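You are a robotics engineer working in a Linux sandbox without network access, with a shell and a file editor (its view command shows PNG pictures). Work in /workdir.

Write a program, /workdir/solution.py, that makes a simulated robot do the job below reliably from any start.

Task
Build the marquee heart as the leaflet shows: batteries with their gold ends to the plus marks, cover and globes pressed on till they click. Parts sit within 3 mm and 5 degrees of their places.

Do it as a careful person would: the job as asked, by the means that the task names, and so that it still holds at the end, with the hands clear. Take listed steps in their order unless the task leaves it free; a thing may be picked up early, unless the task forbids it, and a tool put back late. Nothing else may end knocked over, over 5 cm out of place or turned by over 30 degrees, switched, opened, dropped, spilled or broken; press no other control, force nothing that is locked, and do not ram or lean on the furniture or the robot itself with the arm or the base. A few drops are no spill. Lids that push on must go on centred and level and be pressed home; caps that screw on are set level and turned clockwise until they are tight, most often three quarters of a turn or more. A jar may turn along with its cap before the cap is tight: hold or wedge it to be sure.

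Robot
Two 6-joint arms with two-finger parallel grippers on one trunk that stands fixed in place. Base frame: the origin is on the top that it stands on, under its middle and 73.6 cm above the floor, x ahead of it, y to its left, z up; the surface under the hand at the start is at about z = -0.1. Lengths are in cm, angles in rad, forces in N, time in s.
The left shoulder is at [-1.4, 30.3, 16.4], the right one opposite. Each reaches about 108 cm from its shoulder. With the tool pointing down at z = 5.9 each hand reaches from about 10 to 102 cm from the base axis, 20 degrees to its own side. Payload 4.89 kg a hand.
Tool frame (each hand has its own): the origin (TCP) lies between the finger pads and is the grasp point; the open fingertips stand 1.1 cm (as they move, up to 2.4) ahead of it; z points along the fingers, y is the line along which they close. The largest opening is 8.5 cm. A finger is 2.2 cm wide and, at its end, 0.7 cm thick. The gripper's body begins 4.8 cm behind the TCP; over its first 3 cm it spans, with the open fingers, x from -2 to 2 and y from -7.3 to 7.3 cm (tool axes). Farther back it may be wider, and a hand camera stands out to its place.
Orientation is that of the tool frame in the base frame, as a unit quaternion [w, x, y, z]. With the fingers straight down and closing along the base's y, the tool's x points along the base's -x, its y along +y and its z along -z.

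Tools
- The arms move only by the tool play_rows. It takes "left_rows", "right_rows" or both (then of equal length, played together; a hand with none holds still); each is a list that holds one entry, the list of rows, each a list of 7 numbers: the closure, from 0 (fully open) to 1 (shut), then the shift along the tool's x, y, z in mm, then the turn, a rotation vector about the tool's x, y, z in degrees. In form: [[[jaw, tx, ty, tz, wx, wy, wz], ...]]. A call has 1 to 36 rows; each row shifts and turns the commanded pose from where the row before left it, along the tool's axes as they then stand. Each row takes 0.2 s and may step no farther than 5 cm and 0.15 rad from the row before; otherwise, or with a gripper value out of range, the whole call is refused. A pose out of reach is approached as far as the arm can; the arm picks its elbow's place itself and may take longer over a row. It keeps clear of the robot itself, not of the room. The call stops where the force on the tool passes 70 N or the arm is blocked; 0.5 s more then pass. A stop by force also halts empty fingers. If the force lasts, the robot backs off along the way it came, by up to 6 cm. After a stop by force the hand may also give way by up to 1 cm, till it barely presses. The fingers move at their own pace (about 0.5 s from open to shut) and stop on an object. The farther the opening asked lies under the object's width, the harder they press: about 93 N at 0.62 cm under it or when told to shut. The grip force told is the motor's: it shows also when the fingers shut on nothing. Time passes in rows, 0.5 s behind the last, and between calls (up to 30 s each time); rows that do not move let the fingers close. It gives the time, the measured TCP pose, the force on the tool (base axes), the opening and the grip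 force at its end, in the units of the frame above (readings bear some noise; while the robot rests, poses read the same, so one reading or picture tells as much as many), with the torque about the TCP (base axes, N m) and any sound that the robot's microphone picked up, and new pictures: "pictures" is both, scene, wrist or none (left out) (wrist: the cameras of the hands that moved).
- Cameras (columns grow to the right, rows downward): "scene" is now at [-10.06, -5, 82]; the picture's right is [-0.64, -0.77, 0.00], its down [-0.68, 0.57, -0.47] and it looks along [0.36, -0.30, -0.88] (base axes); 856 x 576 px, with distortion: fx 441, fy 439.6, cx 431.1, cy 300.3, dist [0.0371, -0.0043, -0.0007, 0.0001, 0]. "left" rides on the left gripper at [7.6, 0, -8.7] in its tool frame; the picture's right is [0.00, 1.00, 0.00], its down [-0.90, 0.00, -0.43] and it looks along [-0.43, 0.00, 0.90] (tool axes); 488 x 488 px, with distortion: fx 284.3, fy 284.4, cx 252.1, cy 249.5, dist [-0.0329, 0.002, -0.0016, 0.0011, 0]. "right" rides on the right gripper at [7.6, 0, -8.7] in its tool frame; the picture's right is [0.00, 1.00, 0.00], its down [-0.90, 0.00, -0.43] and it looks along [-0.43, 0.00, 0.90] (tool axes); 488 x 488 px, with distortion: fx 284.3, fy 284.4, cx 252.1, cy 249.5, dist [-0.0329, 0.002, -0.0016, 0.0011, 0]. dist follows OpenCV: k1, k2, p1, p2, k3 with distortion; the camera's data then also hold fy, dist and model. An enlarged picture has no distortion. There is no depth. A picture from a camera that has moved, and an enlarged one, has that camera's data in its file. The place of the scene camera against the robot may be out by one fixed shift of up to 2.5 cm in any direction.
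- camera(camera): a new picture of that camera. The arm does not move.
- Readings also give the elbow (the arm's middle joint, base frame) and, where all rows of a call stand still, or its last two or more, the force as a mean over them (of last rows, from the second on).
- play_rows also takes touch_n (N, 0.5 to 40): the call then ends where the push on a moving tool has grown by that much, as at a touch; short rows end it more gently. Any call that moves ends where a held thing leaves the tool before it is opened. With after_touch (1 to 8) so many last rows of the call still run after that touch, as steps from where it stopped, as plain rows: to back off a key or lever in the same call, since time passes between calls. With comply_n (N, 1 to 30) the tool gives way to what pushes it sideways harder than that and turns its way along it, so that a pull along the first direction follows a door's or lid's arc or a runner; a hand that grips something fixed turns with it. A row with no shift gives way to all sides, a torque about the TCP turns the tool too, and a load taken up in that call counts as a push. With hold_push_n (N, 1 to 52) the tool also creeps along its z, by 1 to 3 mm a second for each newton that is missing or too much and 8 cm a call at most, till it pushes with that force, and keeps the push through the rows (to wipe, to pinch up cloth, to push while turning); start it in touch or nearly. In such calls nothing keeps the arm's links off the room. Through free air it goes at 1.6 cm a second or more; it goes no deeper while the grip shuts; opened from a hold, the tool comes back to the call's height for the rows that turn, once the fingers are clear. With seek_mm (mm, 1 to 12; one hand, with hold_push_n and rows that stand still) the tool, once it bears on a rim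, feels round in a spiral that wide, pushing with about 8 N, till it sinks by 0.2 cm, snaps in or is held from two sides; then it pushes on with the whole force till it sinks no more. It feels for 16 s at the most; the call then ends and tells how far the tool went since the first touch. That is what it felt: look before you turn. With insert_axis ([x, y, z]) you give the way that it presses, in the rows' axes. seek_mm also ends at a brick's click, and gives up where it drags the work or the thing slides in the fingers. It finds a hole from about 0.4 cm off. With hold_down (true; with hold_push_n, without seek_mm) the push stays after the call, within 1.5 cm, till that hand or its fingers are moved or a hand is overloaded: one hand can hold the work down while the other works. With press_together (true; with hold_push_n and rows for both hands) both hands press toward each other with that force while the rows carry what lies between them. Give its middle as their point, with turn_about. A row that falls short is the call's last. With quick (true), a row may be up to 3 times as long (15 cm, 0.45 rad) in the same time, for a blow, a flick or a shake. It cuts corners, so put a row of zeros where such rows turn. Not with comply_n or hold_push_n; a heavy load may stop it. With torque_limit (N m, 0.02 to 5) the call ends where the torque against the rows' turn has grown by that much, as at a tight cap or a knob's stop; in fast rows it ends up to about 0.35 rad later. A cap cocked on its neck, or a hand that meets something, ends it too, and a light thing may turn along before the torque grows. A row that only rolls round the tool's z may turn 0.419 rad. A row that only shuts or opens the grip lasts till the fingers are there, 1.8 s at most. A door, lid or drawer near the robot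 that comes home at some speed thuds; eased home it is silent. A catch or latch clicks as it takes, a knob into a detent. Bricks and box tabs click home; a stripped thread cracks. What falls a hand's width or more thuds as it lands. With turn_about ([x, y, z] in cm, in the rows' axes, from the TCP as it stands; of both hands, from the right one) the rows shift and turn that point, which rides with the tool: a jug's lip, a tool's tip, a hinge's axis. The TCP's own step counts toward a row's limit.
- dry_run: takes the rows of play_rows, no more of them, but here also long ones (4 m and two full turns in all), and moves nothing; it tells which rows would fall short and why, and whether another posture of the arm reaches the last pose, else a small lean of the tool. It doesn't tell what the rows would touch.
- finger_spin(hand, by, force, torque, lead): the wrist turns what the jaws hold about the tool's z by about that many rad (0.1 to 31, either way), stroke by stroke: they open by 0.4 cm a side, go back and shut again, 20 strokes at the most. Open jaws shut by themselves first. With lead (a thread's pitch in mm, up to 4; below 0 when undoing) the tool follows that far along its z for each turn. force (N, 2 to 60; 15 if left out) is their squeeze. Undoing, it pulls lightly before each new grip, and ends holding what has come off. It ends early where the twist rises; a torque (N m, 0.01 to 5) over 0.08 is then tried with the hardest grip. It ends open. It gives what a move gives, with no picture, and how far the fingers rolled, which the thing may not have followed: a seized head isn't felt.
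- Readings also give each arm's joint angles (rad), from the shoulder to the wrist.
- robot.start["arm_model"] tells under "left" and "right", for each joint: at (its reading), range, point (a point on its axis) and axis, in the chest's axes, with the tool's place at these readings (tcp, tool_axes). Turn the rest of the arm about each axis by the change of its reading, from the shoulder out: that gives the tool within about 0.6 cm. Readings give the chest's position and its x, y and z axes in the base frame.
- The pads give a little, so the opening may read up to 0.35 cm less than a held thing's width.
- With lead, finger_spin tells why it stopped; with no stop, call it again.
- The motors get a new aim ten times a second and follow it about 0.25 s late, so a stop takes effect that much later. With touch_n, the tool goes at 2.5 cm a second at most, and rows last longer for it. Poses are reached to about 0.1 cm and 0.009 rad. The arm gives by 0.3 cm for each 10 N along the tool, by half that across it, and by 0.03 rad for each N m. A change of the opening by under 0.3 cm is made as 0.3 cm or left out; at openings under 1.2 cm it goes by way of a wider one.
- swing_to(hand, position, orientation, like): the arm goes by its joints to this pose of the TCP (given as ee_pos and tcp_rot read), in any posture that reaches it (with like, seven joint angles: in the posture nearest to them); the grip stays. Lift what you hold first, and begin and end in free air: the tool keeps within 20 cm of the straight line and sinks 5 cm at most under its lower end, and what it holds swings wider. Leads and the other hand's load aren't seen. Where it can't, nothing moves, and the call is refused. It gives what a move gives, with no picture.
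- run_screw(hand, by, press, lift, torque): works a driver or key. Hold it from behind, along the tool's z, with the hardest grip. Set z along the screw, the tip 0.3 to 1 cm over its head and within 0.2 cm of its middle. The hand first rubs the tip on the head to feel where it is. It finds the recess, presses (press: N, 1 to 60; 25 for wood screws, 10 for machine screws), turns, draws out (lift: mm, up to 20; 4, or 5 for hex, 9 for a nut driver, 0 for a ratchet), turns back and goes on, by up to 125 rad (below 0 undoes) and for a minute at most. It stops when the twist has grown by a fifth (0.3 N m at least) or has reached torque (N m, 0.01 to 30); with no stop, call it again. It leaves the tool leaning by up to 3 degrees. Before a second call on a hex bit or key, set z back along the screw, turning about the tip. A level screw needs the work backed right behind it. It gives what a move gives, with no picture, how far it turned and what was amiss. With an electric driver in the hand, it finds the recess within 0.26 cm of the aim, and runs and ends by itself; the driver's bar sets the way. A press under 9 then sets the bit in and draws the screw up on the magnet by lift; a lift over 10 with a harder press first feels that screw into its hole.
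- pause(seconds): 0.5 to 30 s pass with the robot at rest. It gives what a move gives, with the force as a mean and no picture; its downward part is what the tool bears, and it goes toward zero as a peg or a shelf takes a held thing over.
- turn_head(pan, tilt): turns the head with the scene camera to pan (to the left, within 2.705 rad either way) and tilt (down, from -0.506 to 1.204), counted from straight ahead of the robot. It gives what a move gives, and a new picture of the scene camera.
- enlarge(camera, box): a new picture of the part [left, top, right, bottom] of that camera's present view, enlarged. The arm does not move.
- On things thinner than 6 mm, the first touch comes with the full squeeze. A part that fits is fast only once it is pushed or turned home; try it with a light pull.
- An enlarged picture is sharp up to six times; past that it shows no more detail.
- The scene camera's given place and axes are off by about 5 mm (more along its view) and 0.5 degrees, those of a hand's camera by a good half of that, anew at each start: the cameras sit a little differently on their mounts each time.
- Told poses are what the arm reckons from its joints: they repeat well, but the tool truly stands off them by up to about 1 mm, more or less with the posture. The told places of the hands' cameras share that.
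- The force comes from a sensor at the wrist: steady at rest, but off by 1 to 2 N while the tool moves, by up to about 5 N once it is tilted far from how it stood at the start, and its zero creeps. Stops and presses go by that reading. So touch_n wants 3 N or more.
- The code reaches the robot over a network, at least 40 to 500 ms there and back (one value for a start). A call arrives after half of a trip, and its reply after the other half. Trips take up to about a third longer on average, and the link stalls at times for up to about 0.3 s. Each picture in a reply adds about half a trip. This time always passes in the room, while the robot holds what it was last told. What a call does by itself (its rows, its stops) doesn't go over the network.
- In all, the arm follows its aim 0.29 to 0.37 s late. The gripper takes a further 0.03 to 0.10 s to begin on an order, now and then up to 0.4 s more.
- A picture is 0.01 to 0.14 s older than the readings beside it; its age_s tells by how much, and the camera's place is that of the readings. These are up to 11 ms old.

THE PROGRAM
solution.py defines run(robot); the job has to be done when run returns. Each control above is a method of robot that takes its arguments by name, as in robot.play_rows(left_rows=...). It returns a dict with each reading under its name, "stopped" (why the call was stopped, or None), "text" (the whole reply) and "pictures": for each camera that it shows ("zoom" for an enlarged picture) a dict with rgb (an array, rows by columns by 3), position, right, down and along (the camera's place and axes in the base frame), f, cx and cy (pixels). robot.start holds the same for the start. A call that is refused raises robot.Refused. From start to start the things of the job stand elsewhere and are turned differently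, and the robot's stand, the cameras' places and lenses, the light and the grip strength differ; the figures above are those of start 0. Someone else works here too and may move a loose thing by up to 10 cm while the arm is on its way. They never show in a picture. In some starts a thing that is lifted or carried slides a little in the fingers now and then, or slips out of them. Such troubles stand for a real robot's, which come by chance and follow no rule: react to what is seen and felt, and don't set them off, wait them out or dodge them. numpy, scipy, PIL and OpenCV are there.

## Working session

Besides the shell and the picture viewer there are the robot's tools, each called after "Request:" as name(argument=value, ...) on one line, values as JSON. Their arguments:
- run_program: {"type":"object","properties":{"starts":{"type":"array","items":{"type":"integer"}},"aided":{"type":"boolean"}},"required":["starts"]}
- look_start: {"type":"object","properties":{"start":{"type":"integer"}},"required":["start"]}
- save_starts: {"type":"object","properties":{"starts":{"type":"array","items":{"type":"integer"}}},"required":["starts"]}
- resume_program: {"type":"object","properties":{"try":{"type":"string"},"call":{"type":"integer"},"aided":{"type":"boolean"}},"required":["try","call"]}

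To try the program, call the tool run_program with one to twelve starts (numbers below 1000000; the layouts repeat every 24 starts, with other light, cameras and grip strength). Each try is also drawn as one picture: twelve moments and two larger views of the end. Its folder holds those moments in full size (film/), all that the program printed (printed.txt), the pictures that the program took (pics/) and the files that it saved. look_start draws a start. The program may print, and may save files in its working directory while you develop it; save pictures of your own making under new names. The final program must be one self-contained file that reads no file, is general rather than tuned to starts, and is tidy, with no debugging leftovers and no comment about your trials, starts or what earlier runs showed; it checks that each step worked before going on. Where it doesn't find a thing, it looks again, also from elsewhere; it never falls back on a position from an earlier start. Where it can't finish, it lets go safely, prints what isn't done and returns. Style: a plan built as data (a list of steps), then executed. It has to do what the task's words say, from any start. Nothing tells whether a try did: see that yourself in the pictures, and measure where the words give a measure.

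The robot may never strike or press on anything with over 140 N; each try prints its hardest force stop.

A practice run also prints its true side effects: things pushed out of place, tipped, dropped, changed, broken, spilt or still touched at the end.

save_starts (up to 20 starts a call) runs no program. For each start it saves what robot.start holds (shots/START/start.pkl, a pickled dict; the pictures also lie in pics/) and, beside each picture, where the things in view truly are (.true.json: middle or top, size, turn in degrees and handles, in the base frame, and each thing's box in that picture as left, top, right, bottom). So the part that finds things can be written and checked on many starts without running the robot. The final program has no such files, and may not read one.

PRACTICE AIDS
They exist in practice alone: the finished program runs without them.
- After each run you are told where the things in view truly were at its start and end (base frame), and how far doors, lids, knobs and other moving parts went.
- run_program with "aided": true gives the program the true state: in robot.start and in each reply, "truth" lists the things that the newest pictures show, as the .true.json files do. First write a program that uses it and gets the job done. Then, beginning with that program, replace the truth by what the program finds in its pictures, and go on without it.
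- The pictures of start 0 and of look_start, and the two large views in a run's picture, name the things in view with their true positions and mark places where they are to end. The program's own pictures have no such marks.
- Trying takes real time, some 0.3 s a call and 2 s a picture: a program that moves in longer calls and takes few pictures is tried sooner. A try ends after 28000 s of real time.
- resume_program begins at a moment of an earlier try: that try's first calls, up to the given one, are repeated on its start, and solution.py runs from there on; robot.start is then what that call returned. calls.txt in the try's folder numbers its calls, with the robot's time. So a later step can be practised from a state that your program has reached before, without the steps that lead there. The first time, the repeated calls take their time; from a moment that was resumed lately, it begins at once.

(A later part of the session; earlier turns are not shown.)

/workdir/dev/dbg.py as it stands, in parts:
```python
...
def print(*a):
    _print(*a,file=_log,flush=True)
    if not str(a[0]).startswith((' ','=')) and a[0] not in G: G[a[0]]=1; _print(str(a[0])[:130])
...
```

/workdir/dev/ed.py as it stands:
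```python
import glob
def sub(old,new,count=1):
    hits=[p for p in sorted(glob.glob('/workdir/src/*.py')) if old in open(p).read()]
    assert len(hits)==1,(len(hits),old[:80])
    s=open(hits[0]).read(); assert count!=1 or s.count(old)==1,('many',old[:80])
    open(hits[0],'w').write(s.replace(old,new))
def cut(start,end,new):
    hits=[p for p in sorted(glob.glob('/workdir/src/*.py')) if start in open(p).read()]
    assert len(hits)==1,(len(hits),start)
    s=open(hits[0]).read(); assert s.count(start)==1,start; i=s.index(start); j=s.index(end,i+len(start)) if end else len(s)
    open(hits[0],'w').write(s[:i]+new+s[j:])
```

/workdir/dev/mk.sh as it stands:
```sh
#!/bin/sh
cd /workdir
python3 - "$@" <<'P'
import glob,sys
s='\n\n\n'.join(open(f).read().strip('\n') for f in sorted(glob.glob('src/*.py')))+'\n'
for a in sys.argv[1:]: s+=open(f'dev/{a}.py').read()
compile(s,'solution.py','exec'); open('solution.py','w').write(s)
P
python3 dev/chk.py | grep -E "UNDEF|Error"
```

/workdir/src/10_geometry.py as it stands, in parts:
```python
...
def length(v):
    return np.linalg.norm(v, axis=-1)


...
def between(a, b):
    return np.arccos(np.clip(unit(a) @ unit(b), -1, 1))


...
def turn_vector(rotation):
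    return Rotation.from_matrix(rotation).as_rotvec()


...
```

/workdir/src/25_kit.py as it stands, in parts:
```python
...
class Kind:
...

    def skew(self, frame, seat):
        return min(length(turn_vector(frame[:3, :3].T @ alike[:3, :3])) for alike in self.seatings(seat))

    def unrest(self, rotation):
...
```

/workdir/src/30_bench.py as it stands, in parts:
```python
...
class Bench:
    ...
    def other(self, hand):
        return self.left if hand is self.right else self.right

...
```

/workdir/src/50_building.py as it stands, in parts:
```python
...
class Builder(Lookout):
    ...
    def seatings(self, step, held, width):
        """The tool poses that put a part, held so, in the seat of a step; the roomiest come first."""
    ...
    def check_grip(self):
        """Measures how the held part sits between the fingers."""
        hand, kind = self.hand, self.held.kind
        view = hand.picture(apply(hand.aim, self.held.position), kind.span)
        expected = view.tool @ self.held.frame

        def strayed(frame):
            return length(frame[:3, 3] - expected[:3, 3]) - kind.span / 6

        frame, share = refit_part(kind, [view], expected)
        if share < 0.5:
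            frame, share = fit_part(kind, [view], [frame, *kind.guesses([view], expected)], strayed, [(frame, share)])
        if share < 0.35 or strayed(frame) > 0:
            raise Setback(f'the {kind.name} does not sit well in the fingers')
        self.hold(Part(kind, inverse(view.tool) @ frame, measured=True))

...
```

```bash
cd /workdir && python3 - <<'P'
import glob,re,collections
d=collections.defaultdict(list)
for f in glob.glob('runs/030_*/log.txt')+glob.glob('runs/026_*/log.txt')+glob.glob('runs/024_*/log.txt'):
    L=[l for l in open(f) if 'dry_run' not in l]
    for i,l in enumerate(L):
        if ' insert ' in l and 'check_grip' in L[i-1]:
            m=re.search(r'check_grip ([a-z ]+) ([0-9.]+) at.* ([0-9.]+)deg',L[i-1])
            d[m[1]].append((float(m[2]),float(m[3]),f[5:16]))
for k,v in d.items():
    v.sort(); print(k,len(v),v[:10]); print('   ',sorted(v,key=lambda a:-a[1])[:5])
P
```

```text
battery 75 [(0.55, 0.5, '030_start66'), (0.61, 0.0, '026_start71'), (0.61, 0.1, '024_start41'), (0.62, 0.0, '026_start71'), (0.62, 0.1, '024_start44'), (0.62, 0.2, '030_start82'), (0.65, 0.1, '026_start71'), (0.67, 0.1, '026_start71'), (0.67, 0.3, '026_start61'), (0.68, 0.0, '026_start71')]
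    [(0.86, 3.0, '024_start44'), (0.89, 2.9, '026_start71'), (1.0, 2.7, '024_start38'), (0.97, 2.4, '030_start72'), (0.88, 2.2, '030_start63')]
cover 30 [(0.73, 0.1, '026_start49'), (0.73, 0.2, '030_start76'), (0.74, 0.1, '024_start38'), (0.75, 0.3, '030_start59'), (0.78, 0.2, '024_start45'), (0.83, 0.2, '024_start43'), (0.84, 0.0, '030_start66'), (0.84, 0.2, '026_start50'), (0.86, 0.7, '024_start35'), (0.87, 0.2, '026_start54')]
    [(0.86, 0.7, '024_start35'), (0.75, 0.3, '030_start59'), (0.89, 0.3, '026_start53'), (0.95, 0.3, '030_start95'), (0.73, 0.2, '030_start76')]
face 30 [(0.73, 0.3, '030_start82'), (0.74, 0.2, '024_start36'), (0.78, 0.2, '030_start63'), (0.79, 0.3, '026_start56'), (0.8, 0.2, '030_start59'), (0.8, 0.2, '030_start95'), (0.81, 3.3, '026_start50'), (0.82, 0.2, '024_start38'), (0.82, 0.2, '024_start44'), (0.82, 0.2, '024_start45')]
    [(0.81, 3.3, '026_start50'), (0.82, 0.4, '026_start53'), (0.85, 0.4, '030_start55'), (0.86, 0.4, '030_start66'), (0.73, 0.3, '030_start82')]
white globe 152 [(0.67, 1.3, '024_start44'), (0.76, 23.9, '030_start70'), (0.8, 5.3, '026_start51'), (0.81, 0.7, '030_start95'), (0.81, 2.1, '026_start64'), (0.83, 0.2, '024_start35'), (0.83, 1.0, '026_start61'), (0.84, 0.7, '026_start64'), (0.86, 0.2, '030_start75'), (0.87, 0.4, '026_start53')]
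    [(0.76, 23.9, '030_start70'), (0.8, 5.3, '026_start51'), (0.93, 3.9, '030_start63'), (0.81, 2.1, '026_start64'), (0.91, 1.8, '026_start57')]
yellow globe 141 [(0.73, 1.7, '026_start50'), (0.77, 0.4, '024_start38'), (0.77, 1.0, '026_start50'), (0.82, 0.9, '024_start35'), (0.83, 0.8, '030_start76'), (0.83, 0.9, '030_start63'), (0.83, 1.4, '026_start64'), (0.83, 2.3, '030_start70'), (0.85, 0.3, '026_start49'), (0.85, 0.4, '024_start31')]
    [(0.97, 3.3, '026_start64'), (0.93, 2.6, '030_start82'), (0.83, 2.3, '030_start70'), (0.97, 1.9, '024_start43'), (0.97, 1.9, '026_start61')]
```

```bash
cd /workdir && cat > dev/t.py <<'P'
from ed import *
sub('''    def skew(self, frame, seat):
        return min(length(turn_vector(frame[:3, :3].T @ alike[:3, :3])) for alike in self.seatings(seat))
''','''    def turned(self, frame, other):
        """The angle between two of its poses, leaving out what makes no difference."""
        return min(length(turn_vector(frame[:3, :3].T @ alike[:3, :3])) for alike in self.seatings(other))

    def skew(self, frame, seat):
        return self.turned(frame, seat)
''')
sub('''    def skew(self, frame, seat):
        return between(frame[:3, 0], seat[:3, 0])
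''','''    def turned(self, frame, other):
        return between(frame[:3, 0], other[:3, 0])
''')
sub('''        """Measures how the held part sits between the fingers."""''','''        """Measures how the held part sits between the fingers. The odder a fit, the better it has to be."""''')
sub('''        if share < 0.35 or strayed(frame) > 0:''','''        if share < np.interp(kind.turned(frame, expected) / DEG, (12, 30), (0.35, 0.85)) or strayed(frame) > 0:''')
P
python3 dev/t.py && sh dev/mk.sh dbg && grep -n "skew" src/*.py | head -20; grep -n "skew\|turned" dev/dbg.py
```

```text
30:    ang=between(f[:3,ax],g[:3,ax]) if kind not in(COVER,FACE) else kind.skew(f,g)
```

```bash
cd /workdir && cat dev/ed.py; python3 dev/t.py; echo rc $?; grep -n "def turned\|def skew" src/*.py
```

```text
import glob
def sub(old,new,count=1):
    hits=[p for p in sorted(glob.glob('/workdir/src/*.py')) if old in open(p).read()]
    assert len(hits)==1,(len(hits),old[:80])
    s=open(hits[0]).read(); assert count!=1 or s.count(old)==1,('many',old[:80])
    open(hits[0],'w').write(s.replace(old,new))
def cut(start,end,new):
    hits=[p for p in sorted(glob.glob('/workdir/src/*.py')) if start in open(p).read()]
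    assert len(hits)==1,(len(hits),start)
    s=open(hits[0]).read(); assert s.count(start)==1,start; i=s.index(start); j=s.index(end,i+len(start)) if end else len(s)
    open(hits[0],'w').write(s[:i]+new+s[j:])
rc 1
src/25_kit.py:98:    def turned(self, frame, other):
src/25_kit.py:102:    def skew(self, frame, seat):
src/25_kit.py:158:    def skew(self, frame, seat):
src/25_kit.py:200:    def turned(self, frame, other):Traceback (most recent call last):
  File "/workdir/dev/t.py", line 2, in <module>
    sub('''    def skew(self, frame, seat):
    ~~~^^^^^^^^^^^^^^^^^^^^^^^^^^^^^^^^^^^^
            return min(length(turn_vector(frame[:3, :3].T @ alike[:3, :3])) for alike in self.seatings(seat))
            ^^^^^^^^^^^^^^^^^^^^^^^^^^^^^^^^^^^^^^^^^^^^^^^^^^^^^^^^^^^^^^^^^^^^^^^^^^^^^^^^^^^^^^^^^^^^^^^^^
    ...<5 lines>...
            return self.turned(frame, seat)
            ^^^^^^^^^^^^^^^^^^^^^^^^^^^^^^^
    ''')
    ^^^^
  File "/workdir/dev/ed.py", line 4, in sub
    assert len(hits)==1,(len(hits),old[:80])
           ^^^^^^^^^^^^
AssertionError: (0, '    def skew(self, frame, seat):\n        return min(length(turn_vector(frame[:3,')
```

```bash
cd /workdir && sh dev/mk.sh dbg; grep -n "odder\|kind.turned" solution.py; mkdir -p bak/031 && cp src/*.py bak/031/
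```

```text
1626:        """Measures how the held part sits between the fingers. The odder a fit, the better it has to be."""
1637:        if share < np.interp(kind.turned(frame, expected) / DEG, (12, 30), (0.35, 0.85)) or strayed(frame) > 0:
```

Request:
run_program(starts=[97,98,101,104,105,108,109,110,112,113,115,117])

```text
start 97: the program ran to its end; ended at 1092 s after 724 calls; force stops 0; side effects: none; picture: runs/031_start97/film.png
truly, at the start (base frame, cm): heart face middle [30.3, -12.3, 1.9], turned -7.0 degrees; battery middle [13.9, -81.6, 0.4], turned -172.0 degrees; battery middle [39.0, -66.3, 0.7], turned 0.0 degrees; battery cover middle [17.0, -75.2, 0.5], turned 61.0 degrees; bulb globe middle [31.3, -72.7, 1.0], turned -37.0 degrees; bulb globe middle [46.3, -39.7, 1.0], turned 169.0 degrees; bulb globe middle [45.5, -66.0, 1.0], turned 8.0 degrees; bulb globe middle [38.6, -91.4, 0.1], turned -147.0 degrees; bulb globe middle [30.3, -67.2, 1.0], turned 53.0 degrees; bulb globe middle [39.1, -80.4, 1.0], turned -172.0 degrees; bulb globe middle [40.8, -86.3, 1.0], turned 161.0 degrees; bulb globe middle [25.1, -89.2, 0.2], turned 170.0 degrees; bulb globe middle [30.8, -60.5, 1.0], turned -163.0 degrees
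truly, at the end (base frame, cm): heart face middle [32.3, -45.2, 4.8], turned -92.0 degrees; bulb globe middle [37.9, -54.7, 5.2], turned 79.0 degrees; bulb globe middle [25.0, -44.9, 5.2], turned 23.0 degrees; bulb globe middle [29.1, -41.0, 5.2], turned -77.0 degrees; bulb globe middle [40.8, -40.7, 5.2], turned -52.0 degrees; bulb globe middle [28.9, -49.1, 5.2], turned 24.0 degrees; bulb globe middle [33.2, -37.1, 5.2], turned -48.0 degrees; bulb globe middle [37.8, -45.3, 5.2], turned -80.0 degrees; bulb globe middle [40.6, -50.1, 5.2], turned -120.0 degrees; bulb globe middle [38.4, -36.0, 5.2], turned -172.0 degrees; bulb globe middle [32.8, -53.2, 5.2], turned 70.0 degrees; blue shorts middle [12.3, 17.2, 2.3], its own corners (two of the hem, then the upper outer ends) [[7.8, 18.7, -0.8], [8.7, 6.0, -0.8], [19.6, 5.3, -0.3], [22.4, 18.3, -0.6]], the middle of its top edge [14.6, 9.5, -0.8], 19% lying open
The marquee heart is built.
END calls 724 t 1092 cpu 62

start 98: the program ran to its end; ended at 940 s after 665 calls; force stops 0; side effects: none; picture: runs/031_start98/film.png
truly, at the start (base frame, cm): heart face middle [32.6, -12.4, 2.5], turned -179.0 degrees; battery middle [18.8, -66.8, 0.5], turned -134.0 degrees; battery middle [37.6, -58.7, 1.4], turned -176.0 degrees; battery cover middle [35.3, -66.3, 1.4], turned 72.0 degrees; bulb globe middle [43.7, -80.4, 1.7], turned -102.0 degrees; bulb globe middle [49.0, -57.1, 1.7], turned -155.0 degrees; bulb globe middle [51.6, -65.1, 1.9], turned -84.0 degrees; bulb globe middle [57.4, -73.7, 1.7], turned 164.0 degrees; bulb globe middle [55.2, -54.7, 1.7], turned 168.0 degrees; bulb globe middle [56.2, -79.7, 1.7], turned 179.0 degrees; bulb globe middle [39.1, -81.6, 1.7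], turned -140.0 degrees; bulb globe middle [58.6, -69.8, 1.7], turned -86.0 degrees; bulb globe middle [52.4, -86.0, 1.0], turned -39.0 degrees; bulb globe middle [54.8, -45.3, 1.7], turned -143.0 degrees
truly, at the end (base frame, cm): heart face middle [40.9, -43.3, 5.4], turned -84.0 degrees; bulb globe middle [46.2, -42.8, 5.9], turned -72.0 degrees; bulb globe middle [42.3, -51.3, 5.9], turned 48.0 degrees; bulb globe middle [37.9, -47.7, 5.9], turned -22.0 degrees; bulb globe middle [49.6, -47.2, 5.9], turned -150.0 degrees; bulb globe middle [37.0, -39.7, 5.9], turned 0.0 degrees; bulb globe middle [48.6, -37.7, 5.9], turned 159.0 degrees; bulb globe middle [45.6, -33.4, 5.9], turned -96.0 degrees; bulb globe middle [40.6, -35.3, 5.9], turned -34.0 degrees; bulb globe middle [47.6, -52.0, 5.9], turned 98.0 degrees; bulb globe middle [33.5, -44.1, 5.9], turned -3.0 degrees; blue shorts middle [13.3, 16.2, 2.9], its own corners (two of the hem, then the upper outer ends) [[8.7, 17.1, -0.1], [11.1, 4.6, -0.1], [22.0, 5.2, 0.4], [23.2, 18.4, 0.0]], the middle of its top edge [16.6, 8.7, -0.1], 19% lying open
The marquee heart is built.
END calls 665 t 940 cpu 70

start 101: the program ran to its end; ended at 1062 s after 844 calls; force stops 0; side effects: none; picture: runs/031_start101/film.png
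truly, at the start (base frame, cm): heart face middle [36.3, -10.8, 2.9], turned -106.0 degrees; battery middle [24.5, -65.0, 0.7], turned 14.0 degrees; battery middle [44.8, -63.4, 1.6], turned 2.0 degrees; bulb globe middle [56.2, -69.0, 1.9], turned -87.0 degrees; bulb globe middle [48.4, -59.1, 1.9], turned 100.0 degrees; bulb globe middle [57.4, -57.3, 1.9], turned -179.0 degrees; bulb globe middle [56.2, -42.3, 1.9], turned -173.0 degrees; bulb globe middle [43.6, -77.6, 1.9], turned 54.0 degrees; bulb globe middle [51.6, -85.1, 1.0], turned -95.0 degrees; bulb globe middle [46.6, -81.9, 1.9], turned 169.0 degrees; bulb globe middle [53.0, -26.4, 1.9], turned 8.0 degrees; marquee heart leaflet middle [68.9, -39.2, 13.3], turned -84.0 degrees; heart shell middle [42.6, -42.1, 3.3], turned -84.0 degrees
truly, at the end (base frame, cm): heart face middle [42.8, -42.2, 5.7], turned -84.0 degrees; bulb globe middle [39.0, -38.6, 6.1], turned -25.0 degrees; bulb globe middle [35.4, -43.0, 6.1], turned -10.0 degrees; bulb globe middle [48.2, -41.6, 6.1], turned -108.0 degrees; bulb globe middle [42.5, -34.1, 6.1], turned -78.0 degrees; bulb globe middle [39.9, -46.5, 6.1], turned 39.0 degrees; bulb globe middle [51.6, -46.0, 6.1], turned -149.0 degrees; bulb globe middle [49.6, -50.8, 6.1], turned 128.0 degrees; bulb globe middle [50.5, -36.5, 6.1], turned 138.0 degrees; bulb globe middle [47.5, -32.2, 6.1], turned -122.0 degrees; bulb globe middle [44.3, -50.1, 6.1], turned 66.0 degrees; blue shorts middle [14.4, 17.1, 3.2], its own corners (two of the hem, then the upper outer ends) [[9.8, 18.0, 0.1], [12.4, 5.5, 0.1], [23.3, 6.2, 0.6], [24.3, 19.5, 0.3]], the middle of its top edge [17.8, 9.7, 0.1], 18% lying open
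The marquee heart is built.
END calls 844 t 1062 cpu 56

start 104: the program ran to its end; ended at 976 s after 644 calls; force stops 0; side effects: none; picture: runs/031_start104/film.png
truly, at the start (base frame, cm): heart face middle [29.8, -9.2, 2.0], turned -114.0 degrees; battery middle [21.0, -74.4, 0.9], turned -69.0 degrees; battery middle [28.1, -60.7, 0.9], turned -91.0 degrees; battery cover middle [29.3, -76.3, 0.7], turned 131.0 degrees; bulb globe middle [55.7, -75.9, 0.3], turned -132.0 degrees; bulb globe middle [48.9, -33.8, 1.2], turned -115.0 degrees; bulb globe middle [48.7, -62.8, 1.2], turned 153.0 degrees; bulb globe middle [48.2, -71.1, 1.2], turned 149.0 degrees; bulb globe middle [38.3, -59.7, 1.2], turned 131.0 degrees; bulb globe middle [36.9, -75.9, 1.2], turned -20.0 degrees; bulb globe middle [45.1, -79.6, 1.2], turned 169.0 degrees; bulb globe middle [40.4, -70.5, 1.2], turned -63.0 degrees; bulb globe middle [42.5, -85.7, 0.3], turned -155.0 degrees; bulb globe middle [31.9, -58.5, 1.2], turned 151.0 degrees; heart shell middle [35.2, -41.3, 2.6], turned -91.0 degrees; project board middle [34.9, -41.3, 0.3], turned -91.0 degrees
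truly, at the end (base frame, cm): heart face middle [35.4, -41.3, 5.0], turned -91.0 degrees; bulb globe middle [41.0, -50.7, 5.4], turned -72.0 degrees; bulb globe middle [35.9, -49.3, 5.4], turned 68.0 degrees; bulb globe middle [32.0, -37.2, 5.4], turned -34.0 degrees; bulb globe middle [43.6, -46.1, 5.4], turned -109.0 degrees; bulb globe middle [31.9, -45.3, 5.4], turned 59.0 degrees; bulb globe middle [43.7, -36.7, 5.4], turned 139.0 degrees; bulb globe middle [40.8, -41.4, 5.4], turned -83.0 degrees; bulb globe middle [36.1, -33.3, 5.4], turned -49.0 degrees; bulb globe middle [41.2, -32.0, 5.4], turned 104.0 degrees; bulb globe middle [27.9, -41.2, 5.4], turned 22.0 degrees; blue shorts middle [14.4, 20.9, 2.5], its own corners (two of the hem, then the upper outer ends) [[9.9, 22.3, -0.6], [11.0, 9.6, -0.6], [21.9, 9.0, -0.1], [24.5, 22.0, -0.4]], the middle of its top edge [16.8, 13.1, -0.6], 18% lying open
The marquee heart is built.
END calls 644 t 976 cpu 60

start 105: the program ran to its end; ended at 1080 s after 597 calls; force stops 0; side effects: none; picture: runs/031_start105/film.png
truly, at the start (base frame, cm): heart face middle [32.4, -15.4, 2.5], turned -81.0 degrees; battery middle [15.4, -78.2, 1.3], turned -30.0 degrees; battery middle [25.1, -61.2, 1.3], turned -94.0 degrees; battery cover middle [16.3, -69.5, 1.0], turned 66.0 degrees; bulb globe middle [44.3, -74.7, 1.6], turned 159.0 degrees; bulb globe middle [35.7, -61.4, 1.6], turned 141.0 degrees; bulb globe middle [40.7, -64.0, 1.6], turned -52.0 degrees; bulb globe middle [30.7, -79.3, 1.6], turned 152.0 degrees; bulb globe middle [28.6, -63.2, 1.6], turned -176.0 degrees; bulb globe middle [37.8, -71.0, 1.6], turned -180.0 degrees; bulb globe middle [43.6, -78.9, 1.6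], turned 77.0 degrees; bulb globe middle [26.3, -79.4, 1.6], turned 130.0 degrees; bulb globe middle [26.4, -67.8, 1.6], turned 65.0 degrees; bulb globe middle [41.8, -58.7, 1.6], turned -146.0 degrees; blue shorts middle [15.9, 21.0, 2.8], its own corners (two of the hem, then the upper outer ends) [[11.5, 22.6, -0.2], [11.9, 9.9, -0.2], [22.7, 8.7, 0.3], [26.0, 21.6, -0.1]], the middle of its top edge [17.9, 13.1, -0.2], 18% lying open
truly, at the end (base frame, cm): heart face middle [33.1, -42.2, 5.3], turned -94.0 degrees; bulb globe middle [38.3, -52.1, 5.8], turned 103.0 degrees; bulb globe middle [33.2, -50.4, 5.8], turned 69.0 degrees; bulb globe middle [30.1, -38.1, 5.8], turned -79.0 degrees; bulb globe middle [41.8, -38.2, 5.8], turned 142.0 degrees; bulb globe middle [29.5, -46.1, 5.8], turned 61.0 degrees; bulb globe middle [34.3, -34.4, 5.8], turned -61.0 degrees; bulb globe middle [39.6, -33.4, 5.8], turned -90.0 degrees; bulb globe middle [41.1, -47.6, 5.8], turned -144.0 degrees; bulb globe middle [38.6, -42.7, 5.8], turned 22.0 degrees; bulb globe middle [25.8, -41.8, 5.8], turned -5.0 degrees; blue shorts middle [15.9, 21.0, 2.8], its own corners (two of the hem, then the upper outer ends) [[11.5, 22.6, -0.2], [11.9, 9.9, -0.2], [22.7, 8.7, 0.3], [26.0, 21.6, -0.1]], the middle of its top edge [17.9, 13.1, -0.2], 18% lying open
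yellow globe 4: the fingers met something beside the yellow globe
The marquee heart is built.
END calls 597 t 1080 cpu 53

start 108: the program ran to its end; ended at 1022 s after 708 calls; force stops 0; side effects: none; picture: runs/031_start108/film.png
truly, at the start (base frame, cm): heart face middle [34.0, -18.2, 2.5], turned -165.0 degrees; battery middle [20.8, -65.0, 1.2], turned 38.0 degrees; battery middle [35.7, -65.6, 1.2], turned -128.0 degrees; battery cover middle [26.1, -83.0, 1.0], turned -174.0 degrees; bulb globe middle [44.1, -78.2, 1.5], turned -87.0 degrees; bulb globe middle [50.7, -53.1, 1.5], turned 38.0 degrees; bulb globe middle [43.1, -87.5, 1.6], turned -140.0 degrees; bulb globe middle [47.5, -64.9, 1.5], turned -106.0 degrees; bulb globe middle [54.1, -87.0, 0.6], turned 52.0 degrees; bulb globe middle [48.2, -76.1, 1.5], turned -111.0 degrees; bulb globe middle [31.8, -90.4, 0.6], turned -77.0 degrees; bulb globe middle [32.9, -73.1, 1.5], turned -10.0 degrees; bulb globe middle [42.9, -61.5, 1.5], turned -2.0 degrees; blue shorts middle [15.2, 15.1, 2.8], its own corners (two of the hem, then the upper outer ends) [[10.7, 16.5, -0.2], [11.9, 3.8, -0.2], [22.8, 3.3, 0.2], [25.3, 16.3, -0.1]], the middle of its top edge [17.7, 7.4, -0.2], 19% lying open
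truly, at the end (base frame, cm): heart face middle [36.6, -46.9, 5.3], turned -90.0 degrees; bulb globe middle [42.4, -56.3, 5.7], turned 78.0 degrees; bulb globe middle [29.3, -46.9, 5.7], turned -26.0 degrees; bulb globe middle [33.3, -51.0, 5.7], turned 60.0 degrees; bulb globe middle [37.4, -38.9, 5.7], turned -177.0 degrees; bulb globe middle [42.5, -37.6, 5.7], turned -117.0 degrees; bulb globe middle [45.0, -42.3, 5.7], turned 58.0 degrees; bulb globe middle [42.1, -47.0, 5.7], turned -79.0 degrees; bulb globe middle [45.0, -51.7, 5.7], turned -93.0 degrees; bulb globe middle [33.3, -42.9, 5.7], turned -53.0 degrees; bulb globe middle [37.3, -55.0, 5.7], turned 60.0 degrees; blue shorts middle [15.2, 15.1, 2.8], its own corners (two of the hem, then the upper outer ends) [[10.7, 16.5, -0.2], [11.9, 3.8, -0.2], [22.8, 3.3, 0.2], [25.3, 16.3, -0.1]], the middle of its top edge [17.7, 7.4, -0.2], 19% lying open
The marquee heart is built.
END calls 708 t 1022 cpu 65

start 109: the program ran to its end; ended at 1070 s after 680 calls; force stops 1, the hardest at 70 N; side effects: none; picture: runs/031_start109/film.png
truly, at the start (base frame, cm): heart face middle [26.9, -19.6, 2.5], turned -129.0 degrees; battery middle [15.6, -66.9, 1.5], turned 141.0 degrees; battery middle [27.4, -63.6, 1.5], turned -171.0 degrees; battery cover middle [14.9, -82.1, 1.2], turned -29.0 degrees; bulb globe middle [23.9, -78.1, 1.8], turned -4.0 degrees; bulb globe middle [41.4, -67.2, 1.8], turned 149.0 degrees; bulb globe middle [45.0, -45.1, 1.8], turned -85.0 degrees; bulb globe middle [45.4, -78.4, 0.9], turned 10.0 degrees; bulb globe middle [28.5, -67.7, 1.8], turned 109.0 degrees; bulb globe middle [35.2, -72.9, 1.8], turned -39.0 degrees; bulb globe middle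 [42.2, -91.2, 1.8], turned -96.0 degrees; bulb globe middle [37.1, -96.1, 0.8], turned -154.0 degrees; bulb globe middle [25.3, -92.2, 0.9], turned -131.0 degrees; bulb globe middle [36.3, -66.2, 1.8], turned 80.0 degrees; blue shorts middle [13.6, 14.6, 3.0], its own corners (two of the hem, then the upper outer ends) [[9.2, 16.3, 0.0], [9.5, 3.5, 0.0], [20.4, 2.3, 0.5], [23.7, 15.1, 0.1]], the middle of its top edge [15.6, 6.7, 0.0], 19% lying open
truly, at the end (base frame, cm): heart face middle [30.7, -48.8, 5.5], turned -95.0 degrees; bulb globe middle [27.6, -44.5, 6.0], turned 18.0 degrees; bulb globe middle [38.6, -54.2, 6.0], turned -149.0 degrees; bulb globe middle [35.7, -58.6, 6.0], turned 96.0 degrees; bulb globe middle [30.6, -56.8, 6.0], turned 58.0 degrees; bulb globe middle [27.0, -52.5, 6.0], turned 28.0 degrees; bulb globe middle [31.9, -40.8, 6.0], turned -59.0 degrees; bulb globe middle [37.2, -39.9, 6.0], turned -81.0 degrees; bulb globe middle [39.3, -44.7, 6.0], turned 75.0 degrees; bulb globe middle [36.1, -49.2, 6.0], turned -91.0 degrees; bulb globe middle [23.3, -48.2, 6.0], turned -14.0 degrees; blue shorts middle [13.6, 14.6, 3.0], its own corners (two of the hem, then the upper outer ends) [[9.2, 16.3, 0.0], [9.5, 3.5, 0.0], [20.4, 2.3, 0.5], [23.7, 15.1, 0.1]], the middle of its top edge [15.6, 6.7, 0.0], 19% lying open
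The marquee heart is built.
END calls 680 t 1070 cpu 69

start 110: the program ran to its end; ended at 1072 s after 723 calls; force stops 0; side effects: none; picture: runs/031_start110/film.png
truly, at the start (base frame, cm): heart face middle [31.5, -9.8, 1.9], turned 174.0 degrees; battery middle [5.6, -72.6, -0.1], turned 53.0 degrees; battery middle [24.2, -63.1, 0.8], turned -95.0 degrees; battery cover middle [16.4, -69.8, 0.5], turned 10.0 degrees; bulb globe middle [28.0, -68.2, 1.1], turned 160.0 degrees; bulb globe middle [33.1, -59.4, 1.1], turned -114.0 degrees; bulb globe middle [43.7, -66.7, 1.1], turned 116.0 degrees; bulb globe middle [35.6, -65.5, 1.1], turned -87.0 degrees; bulb globe middle [28.2, -72.4, 1.1], turned -152.0 degrees; bulb globe middle [43.7, -82.9, 1.1], turned -96.0 degrees; bulb globe middle [24.1, -83.0, 1.1], turned -163.0 degrees; bulb globe middle [48.4, -80.4, 0.2], turned -7.0 degrees; bulb globe middle [39.9, -62.6, 1.4], turned -95.0 degrees; blue shorts middle [17.3, 19.4, 2.4], its own corners (two of the hem, then the upper outer ends) [[13.0, 21.2, -0.7], [13.0, 8.4, -0.7], [23.8, 6.9, -0.2], [27.5, 19.7, -0.5]], the middle of its top edge [19.2, 11.5, -0.7], 19% lying open
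truly, at the end (base frame, cm): heart face middle [33.1, -44.2, 4.9], turned -96.0 degrees; bulb globe middle [29.4, -48.0, 5.3], turned 30.0 degrees; bulb globe middle [33.0, -52.3, 5.3], turned 35.0 degrees; bulb globe middle [30.1, -40.0, 5.3], turned -69.0 degrees; bulb globe middle [34.5, -36.4, 5.3], turned -95.0 degrees; bulb globe middle [38.5, -44.8, 5.3], turned -118.0 degrees; bulb globe middle [41.9, -40.4, 5.3], turned 111.0 degrees; bulb globe middle [38.0, -54.1, 5.3], turned 74.0 degrees; bulb globe middle [41.0, -49.8, 5.3], turned -125.0 degrees; bulb globe middle [39.8, -35.5, 5.3], turned 4.0 degrees; bulb globe middle [25.7, -43.6, 5.3], turned 109.0 degrees; blue shorts middle [17.3, 19.4, 2.4], its own corners (two of the hem, then the upper outer ends) [[13.0, 21.2, -0.7], [13.0, 8.4, -0.7], [23.8, 6.9, -0.2], [27.5, 19.7, -0.5]], the middle of its top edge [19.2, 11.5, -0.7], 19% lying open
the face: the right arm stopped short: stopped in row 25 (right hand): the held thing left the tool; the commanded pose is now the
The marquee heart is built.
END calls 723 t 1072 cpu 65

start 112: the program ran to its end; ended at 1174 s after 920 calls; force stops 0; side effects: none; picture: runs/031_start112/film.png
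truly, at the start (base frame, cm): heart face middle [36.8, 33.1, 2.7], turned -88.0 degrees; battery middle [23.4, -17.1, 1.4], turned 139.0 degrees; battery middle [51.5, -0.2, 1.4], turned -108.0 degrees; battery cover middle [27.8, -30.0, 1.2], turned 164.0 degrees; bulb globe middle [52.0, -32.7, 1.7], turned 73.0 degrees; bulb globe middle [51.8, -7.1, 1.7], turned 2.0 degrees; bulb globe middle [43.7, -14.0, 1.7], turned -6.0 degrees; bulb globe middle [36.2, -20.9, 1.7], turned 20.0 degrees; bulb globe middle [35.2, -14.5, 1.7], turned 22.0 degrees; bulb globe middle [47.5, -33.4, 2.0], turned -88.0 degrees; bulb globe middle [54.0, -41.5, 0.8], turned 41.0 degrees; bulb globe middle [35.3, -34.3, 1.7], turned -73.0 degrees; bulb globe middle [52.0, -28.0, 1.7], turned 98.0 degrees; bulb globe middle [51.4, -15.2, 1.7], turned -69.0 degrees; marquee heart leaflet middle [64.5, 4.6, 13.1], turned -87.0 degrees; heart shell middle [37.6, 4.7, 3.1], turned -88.0 degrees
truly, at the end (base frame, cm): heart face middle [37.8, 4.8, 5.5], turned -88.0 degrees; battery middle [39.6, 4.8, 2.2], turned -88.0 degrees; battery middle [37.3, 4.7, 2.2], turned -88.0 degrees; bulb globe middle [43.9, -4.4, 5.9], turned 81.0 degrees; bulb globe middle [30.4, 4.5, 5.9], turned 26.0 degrees; bulb globe middle [34.3, 8.6, 5.9], turned -69.0 degrees; bulb globe middle [38.2, 12.8, 5.9], turned -80.0 degrees; bulb globe middle [34.6, 0.6, 5.9], turned -125.0 degrees; bulb globe middle [46.0, 9.7, 5.9], turned -86.0 degrees; bulb globe middle [43.3, 14.3, 5.9], turned 54.0 degrees; bulb globe middle [46.3, 0.3, 5.9], turned 161.0 degrees; bulb globe middle [43.3, 4.9, 5.9], turned -157.0 degrees; bulb globe middle [38.7, -3.3, 5.9], turned 83.0 degrees; blue shorts middle [14.1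, 65.9, 3.0], its own corners (two of the hem, then the upper outer ends) [[9.6, 67.1, 0.0], [11.2, 54.4, 0.0], [22.1, 54.3, 0.4], [24.2, 67.5, 0.1]], the middle of its top edge [16.9, 58.2, -0.1], 19% lying open
The marquee heart is built.
END calls 920 t 1174 cpu 64

start 113: the program ran to its end; ended at 1246 s after 980 calls; force stops 0; side effects: none; picture: runs/031_start113/film.png
truly, at the start (base frame, cm): heart face middle [30.6, -13.9, 2.5], turned -3.0 degrees; battery middle [21.2, -57.4, 1.2], turned 53.0 degrees; battery middle [32.7, -64.4, 1.2], turned 72.0 degrees; battery cover middle [32.3, -87.6, 0.9], turned -35.0 degrees; bulb globe middle [58.4, -69.2, 0.6], turned -111.0 degrees; bulb globe middle [50.5, -57.7, 1.5], turned -94.0 degrees; bulb globe middle [44.1, -62.4, 1.5], turned -81.0 degrees; bulb globe middle [36.9, -72.4, 1.5], turned -63.0 degrees; bulb globe middle [50.3, -67.0, 1.5], turned -4.0 degrees; bulb globe middle [44.0, -83.5, 1.5], turned -78.0 degrees; bulb globe middle [43.8, -75.4, 1.5], turned -109.0 degrees; bulb globe middle [45.8, -89.4, 0.6], turned -124.0 degrees; bulb globe middle [57.7, -81.2, 0.6], turned 19.0 degrees; bulb globe middle [49.5, -42.3, 1.5], turned -85.0 degrees; heart shell middle [36.4, -46.0, 2.9], turned -88.0 degrees; project board middle [36.1, -46.0, 0.6], turned -88.0 degrees
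truly, at the end (base frame, cm): heart face middle [36.6, -46.1, 5.3], turned -87.0 degrees; bulb globe middle [42.8, -55.1, 5.7], turned -145.0 degrees; bulb globe middle [36.8, -38.0, 5.7], turned -84.0 degrees; bulb globe middle [33.0, -42.2, 5.7], turned -48.0 degrees; bulb globe middle [37.6, -54.0, 5.7], turned 37.0 degrees; bulb globe middle [33.4, -50.2, 5.7], turned 24.0 degrees; bulb globe middle [45.1, -50.4, 5.7], turned -153.0 degrees; bulb globe middle [42.0, -45.8, 5.7], turned 155.0 degrees; bulb globe middle [44.7, -40.9, 5.7], turned 177.0 degrees; bulb globe middle [41.9, -36.4, 5.7], turned 95.0 degrees; bulb globe middle [29.2, -46.4, 5.7], turned -7.0 degrees; blue shorts middle [12.2, 14.9, 2.8], its own corners (two of the hem, then the upper outer ends) [[7.7, 16.1, -0.3], [9.5, 3.5, -0.3], [20.4, 3.5, 0.2], [22.2, 16.6, -0.1]], the middle of its top edge [15.1, 7.3, -0.3], 19% lying open
white globe 4: no white globe lies where one was seen
white globe 4: the white globe does not go into its seat
The marquee heart is built.
END calls 980 t 1246 cpu 73

start 115: the program ran to its end; ended at 1271 s after 857 calls; force stops 0; side effects: none; picture: runs/031_start115/film.png
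truly, at the start (base frame, cm): heart face middle [31.2, -15.0, 2.3], turned 14.0 degrees; battery middle [20.4, -84.1, 1.0], turned -23.0 degrees; battery middle [21.4, -62.0, 1.0], turned -96.0 degrees; battery cover middle [16.3, -70.5, 0.8], turned 98.0 degrees; bulb globe middle [31.0, -87.0, 0.4], turned 160.0 degrees; bulb globe middle [43.2, -52.6, 1.3], turned 8.0 degrees; bulb globe middle [35.3, -65.7, 1.3], turned -51.0 degrees; bulb globe middle [27.9, -73.9, 1.3], turned -16.0 degrees; bulb globe middle [26.5, -59.0, 1.3], turned -4.0 degrees; bulb globe middle [43.9, -76.0, 0.4], turned -5.0 degrees; bulb globe middle [22.0, -77.9, 1.3], turned -74.0 degrees; bulb globe middle [36.2, -85.8, 1.3], turned -28.0 degrees; bulb globe middle [32.3, -57.7, 1.3], turned 54.0 degrees; blue shorts middle [15.8, 20.6, 2.6], its own corners (two of the hem, then the upper outer ends) [[11.5, 22.5, -0.5], [11.3, 9.7, -0.5], [22.1, 8.0, 0.0], [25.9, 20.8, -0.3]], the middle of its top edge [17.5, 12.7, -0.5], 19% lying open
truly, at the end (base frame, cm): heart face middle [30.6, -43.3, 5.1], turned -97.0 degrees; bulb globe middle [35.2, -53.3, 5.5], turned 101.0 degrees; bulb globe middle [32.1, -35.4, 5.5], turned -50.0 degrees; bulb globe middle [27.6, -38.9, 5.5], turned -78.0 degrees; bulb globe middle [30.2, -51.4, 5.5], turned 54.0 degrees; bulb globe middle [26.7, -46.9, 5.5], turned 17.0 degrees; bulb globe middle [39.3, -39.6, 5.5], turned 116.0 degrees; bulb globe middle [35.9, -43.9, 5.5], turned -118.0 degrees; bulb globe middle [38.2, -49.0, 5.5], turned -145.0 degrees; bulb globe middle [37.3, -34.7, 5.5], turned -76.0 degrees; bulb globe middle [23.1, -42.5, 5.5], turned -174.0 degrees; blue shorts middle [15.8, 20.6, 2.6], its own corners (two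 of the hem, then the upper outer ends) [[11.5, 22.5, -0.5], [11.3, 9.7, -0.5], [22.1, 8.1, 0.0], [25.9, 20.8, -0.3]], the middle of its top edge [17.5, 12.7, -0.5], 19% lying open
white globe 3: there is no free spot for the white globe
The marquee heart is built.
END calls 857 t 1271 cpu 89

start 117: the program ran to its end; ended at 957 s after 647 calls; force stops 0; side effects: none; picture: runs/031_start117/film.png
truly, at the start (base frame, cm): heart face middle [31.3, -14.7, 2.4], turned -130.0 degrees; battery middle [30.6, -61.4, 1.1], turned -171.0 degrees; battery cover middle [31.3, -77.2, 0.9], turned 53.0 degrees; bulb globe middle [41.6, -71.6, 1.4], turned 41.0 degrees; bulb globe middle [49.9, -48.3, 1.4], turned 45.0 degrees; bulb globe middle [34.4, -68.5, 1.4], turned 86.0 degrees; bulb globe middle [42.4, -78.4, 1.4], turned -58.0 degrees; bulb globe middle [45.5, -60.5, 1.4], turned 71.0 degrees; bulb globe middle [46.2, -76.2, 1.4], turned -80.0 degrees; bulb globe middle [54.9, -83.9, 0.5], turned -18.0 degrees; bulb globe middle [41.3, -84.6, 1.4], turned 36.0 degrees; bulb globe middle [33.4, -84.6, 1.4], turned 95.0 degrees; bulb globe middle [41.0, -63.5, 1.4], turned 104.0 degrees; heart shell middle [35.8, -45.8, 2.8], turned -88.0 degrees; marquee heart leaflet middle [62.3, -45.1, 12.8], turned -88.0 degrees; project board middle [35.5, -45.8, 0.6], turned -88.0 degrees
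truly, at the end (base frame, cm): heart face middle [36.0, -45.8, 5.2], turned -89.0 degrees; bulb globe middle [32.5, -41.8, 5.7], turned 165.0 degrees; bulb globe middle [28.5, -45.9, 5.7], turned -6.0 degrees; bulb globe middle [32.6, -49.8, 5.7], turned 22.0 degrees; bulb globe middle [44.3, -50.4, 5.7], turned -122.0 degrees; bulb globe middle [41.4, -45.7, 5.7], turned -83.0 degrees; bulb globe middle [36.5, -37.7, 5.7], turned -174.0 degrees; bulb globe middle [41.6, -36.3, 5.7], turned -177.0 degrees; bulb globe middle [44.2, -40.9, 5.7], turned 134.0 degrees; bulb globe middle [41.9, -55.0, 5.7], turned 84.0 degrees; bulb globe middle [36.7, -53.8, 5.7], turned 33.0 degrees; blue shorts middle [12.6, 15.5, 2.7], its own corners (two of the hem, then the upper outer ends) [[8.1, 16.8, -0.3], [9.7, 4.1, -0.3], [20.6, 4.0, 0.2], [22.6, 17.1, -0.2]], the middle of its top edge [15.4, 7.9, -0.3], 19% lying open
white globe 2: no white globe lies where one was seen
The marquee heart is built.
END calls 647 t 957 cpu 63
```

```bash
cd /workdir; python3 dev/sm.py 031 | cut -c1-420
```

```text
97 (L1) calls 724 t 1092 cpu 62 last yg5 snaps 13 setdown 8 home b2,wg4 F 30 worst 0.24 | b2:inspect#101(0.83,0.24,0d) 
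     !The marquee heart is built.
98 (L2) calls 665 t 940 cpu 70 last yg5 snaps 13 setdown 6 home b2 F 26 worst 0.47 | b2:inspect#100(0.78,0.47,1d) wg5:touch*3#383 yg1:check_g#419(0.81,0.30,12d) yg2:touch*2#497 
     !The marquee heart is built.
101 (L5) calls 844 t 1062 cpu 56 last yg5 snaps 13 setdown 4 home b2,wg1,wg2,wg3,wg4,wg5,yg1,yg2,yg3,yg4,yg5 F 49 worst 0.20 | :shell#5(0.53) b1:check_g#50(0.94,0.19,2d) b2:inspect#99(0.69,0.20,0d) wg1:inspect#236(0.97,0.17,0d) wg2:inspect#335(0.93,0.14,0d) wg5:inspect#504(0.99,0.18,0d) yg1:inspect#582(0.99,0.15,0d) yg2:touch*2#627 yg3:inspect#701(0.97,0.13,0d) yg4:inspect#757(0.99,0.13,0d) yg5:inspect#813(0.99,0.13,
     !The marquee heart is built.
104 (L8) calls 644 t 976 cpu 60 last yg5 snaps 13 setdown 5 home b2 F 25 worst 0.13 | b2:study#73(0.34,0.49,7d) b2:inspect#100(0.55,0.13,0d) 
     !The marquee heart is built.
105 (L9) calls 597 t 1080 cpu 53 last yg5 snaps 13 setdown 2 home b2 F 26 worst 0.27 | b1:check_g#54(1.00,0.21,3d) b2:study#75(0.48,0.30,7d) b2:inspect#104(0.75,0.27,0d) wg2:check_g#234(0.95,0.28,19d) yg2:touch*2#454 
     !yellow globe 4: the fingers met something beside the yellow globe 
     !The marquee heart is built.
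108 (L12) calls 708 t 1022 cpu 65 last yg5 snaps 13 setdown 6 home b2,wg5,yg4 F 30 worst 0.24 | b2:inspect#100(0.63,0.24,0d) wg5:inspect#390(0.94,0.13,0d) yg4:check_g#574(0.92,0.30,2d) yg4:touch*4#598 yg4:inspect#619(1.00,0.14,0d) yg5:touch*3#681 
     !The marquee heart is built.
109 (L13) calls 680 t 1070 cpu 69 last yg5 snaps 14 setdown 7 home b2 F 26 worst 0.39 | :shell#5(0.63) b2:study#75(0.43,0.38,13d) b2:inspect#105(0.73,0.39,0d) b2:inspect#120(0.78,0.14,0d) wg3:touch*2#294 wg4:check_g#327(0.97,0.30,7d) yg1:touch*2#481 yg2:check_g#512(0.76,0.32,10d) 
     !The marquee heart is built.
110 (L14) calls 723 t 1072 cpu 65 last yg5 snaps 13 setdown 6 home b2,yg2 F 30 worst 0.50 | :shell#5(0.60) b2:inspect#102(0.76,0.50,0d) 
     f:[call 176 play_rows] ['stopped in row 25 (right hand): the held thing left the tool; the commanded pose is now the measured one'] 
     !the face: the right arm stopped short: stopped in row 25 (right hand): the held thing left the tool; the commanded pose is now the measured one yg1:check_g#470(0.97,0.26,8d) yg2:touch*2#536 yg2:inspect#551(0.99,0.17,0d) 
     !The marquee heart is built.
112 (L16) calls 920 t 1174 cpu 64 last yg5 snaps 13 setdown 6 home b2,wg1,wg2,wg3,wg4,wg5,yg1,yg2,yg3,yg4 F 46 worst 0.36 | b2:inspect#119(0.83,0.36,1d) c:pick#149(1.00,0.21,5d) c:check_g#155(0.99,0.24,2d) wg1:touch*3#241 yg4:inspect#853(1.00,0.13,0d) 
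     !The marquee heart is built.
113 (L17) calls 980 t 1246 cpu 73 last yg5 snaps 13 setdown 6 home b2,c,wg1,wg2,wg3,wg4,wg5,yg1,yg2,yg3,yg4,yg5 F 46 worst 0.16 | :shell#5(0.54) b2:pick#79(0.89,0.20,2d) b2:inspect#103(0.79,0.16,0d) wg1:touch*2#246 wg4:study#402(0.24,0.16,35d) wg4:study#402(0.39,0.68,64d) 
     !white globe 4: no white globe lies where one was seen wg4:study#430(0.23,0.26,86d) wg4:study#430(0.40,1.42,74d) wg4:pick#435(0.50,0.00,1d) wg4:check_g#444(0.53,0.00,1d) wg4:touch*11#445 
     !white globe 4: the white globe does not go into its seat yg4:touch*8#859 
     !The marquee heart is built.
115 (L19) calls 857 t 1271 cpu 89 last yg5 snaps 13 setdown 7 home b2,wg1,wg2,wg3,wg5,yg1,yg2,yg5 F 48 worst 0.48 | :shell#5(0.50) b1:study#42(0.52,0.11,1d) b2:check_g#93(0.97,0.26,3d) b2:inspect#106(0.43,0.48,0d) c:check_g#147(0.94,0.39,2d) wg1:touch*2#212 wg1:inspect#227(0.96,0.13,0d) wg2:inspect#305(0.94,0.13,0d) wg3:check_g#345(1.00,0.27,5d) 
     !white globe 3: there is no free spot for the white globe wg4:study#425(0.40,0.29,21d) wg4:check_g#436(0.95,0.42,3d) wg5:touch*2#498 yg1:check_g#556(0.75,0.19,14d) yg1:study#566(0.54,0.14,32d) yg1:check_g#577(1.00,0.27,18d) 
     !The marquee heart is built.
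117 (L21) calls 647 t 957 cpu 63 last yg5 snaps 13 setdown 6 home  F 26 worst 0.07 | :shell#5(0.49) wg1:touch*2#207 wg2:study#229(0.23,0.19,7d) wg2:study#229(0.14,2.40,112d) 
     !white globe 2: no white globe lies where one was seen 
     !The marquee heart is built.
```

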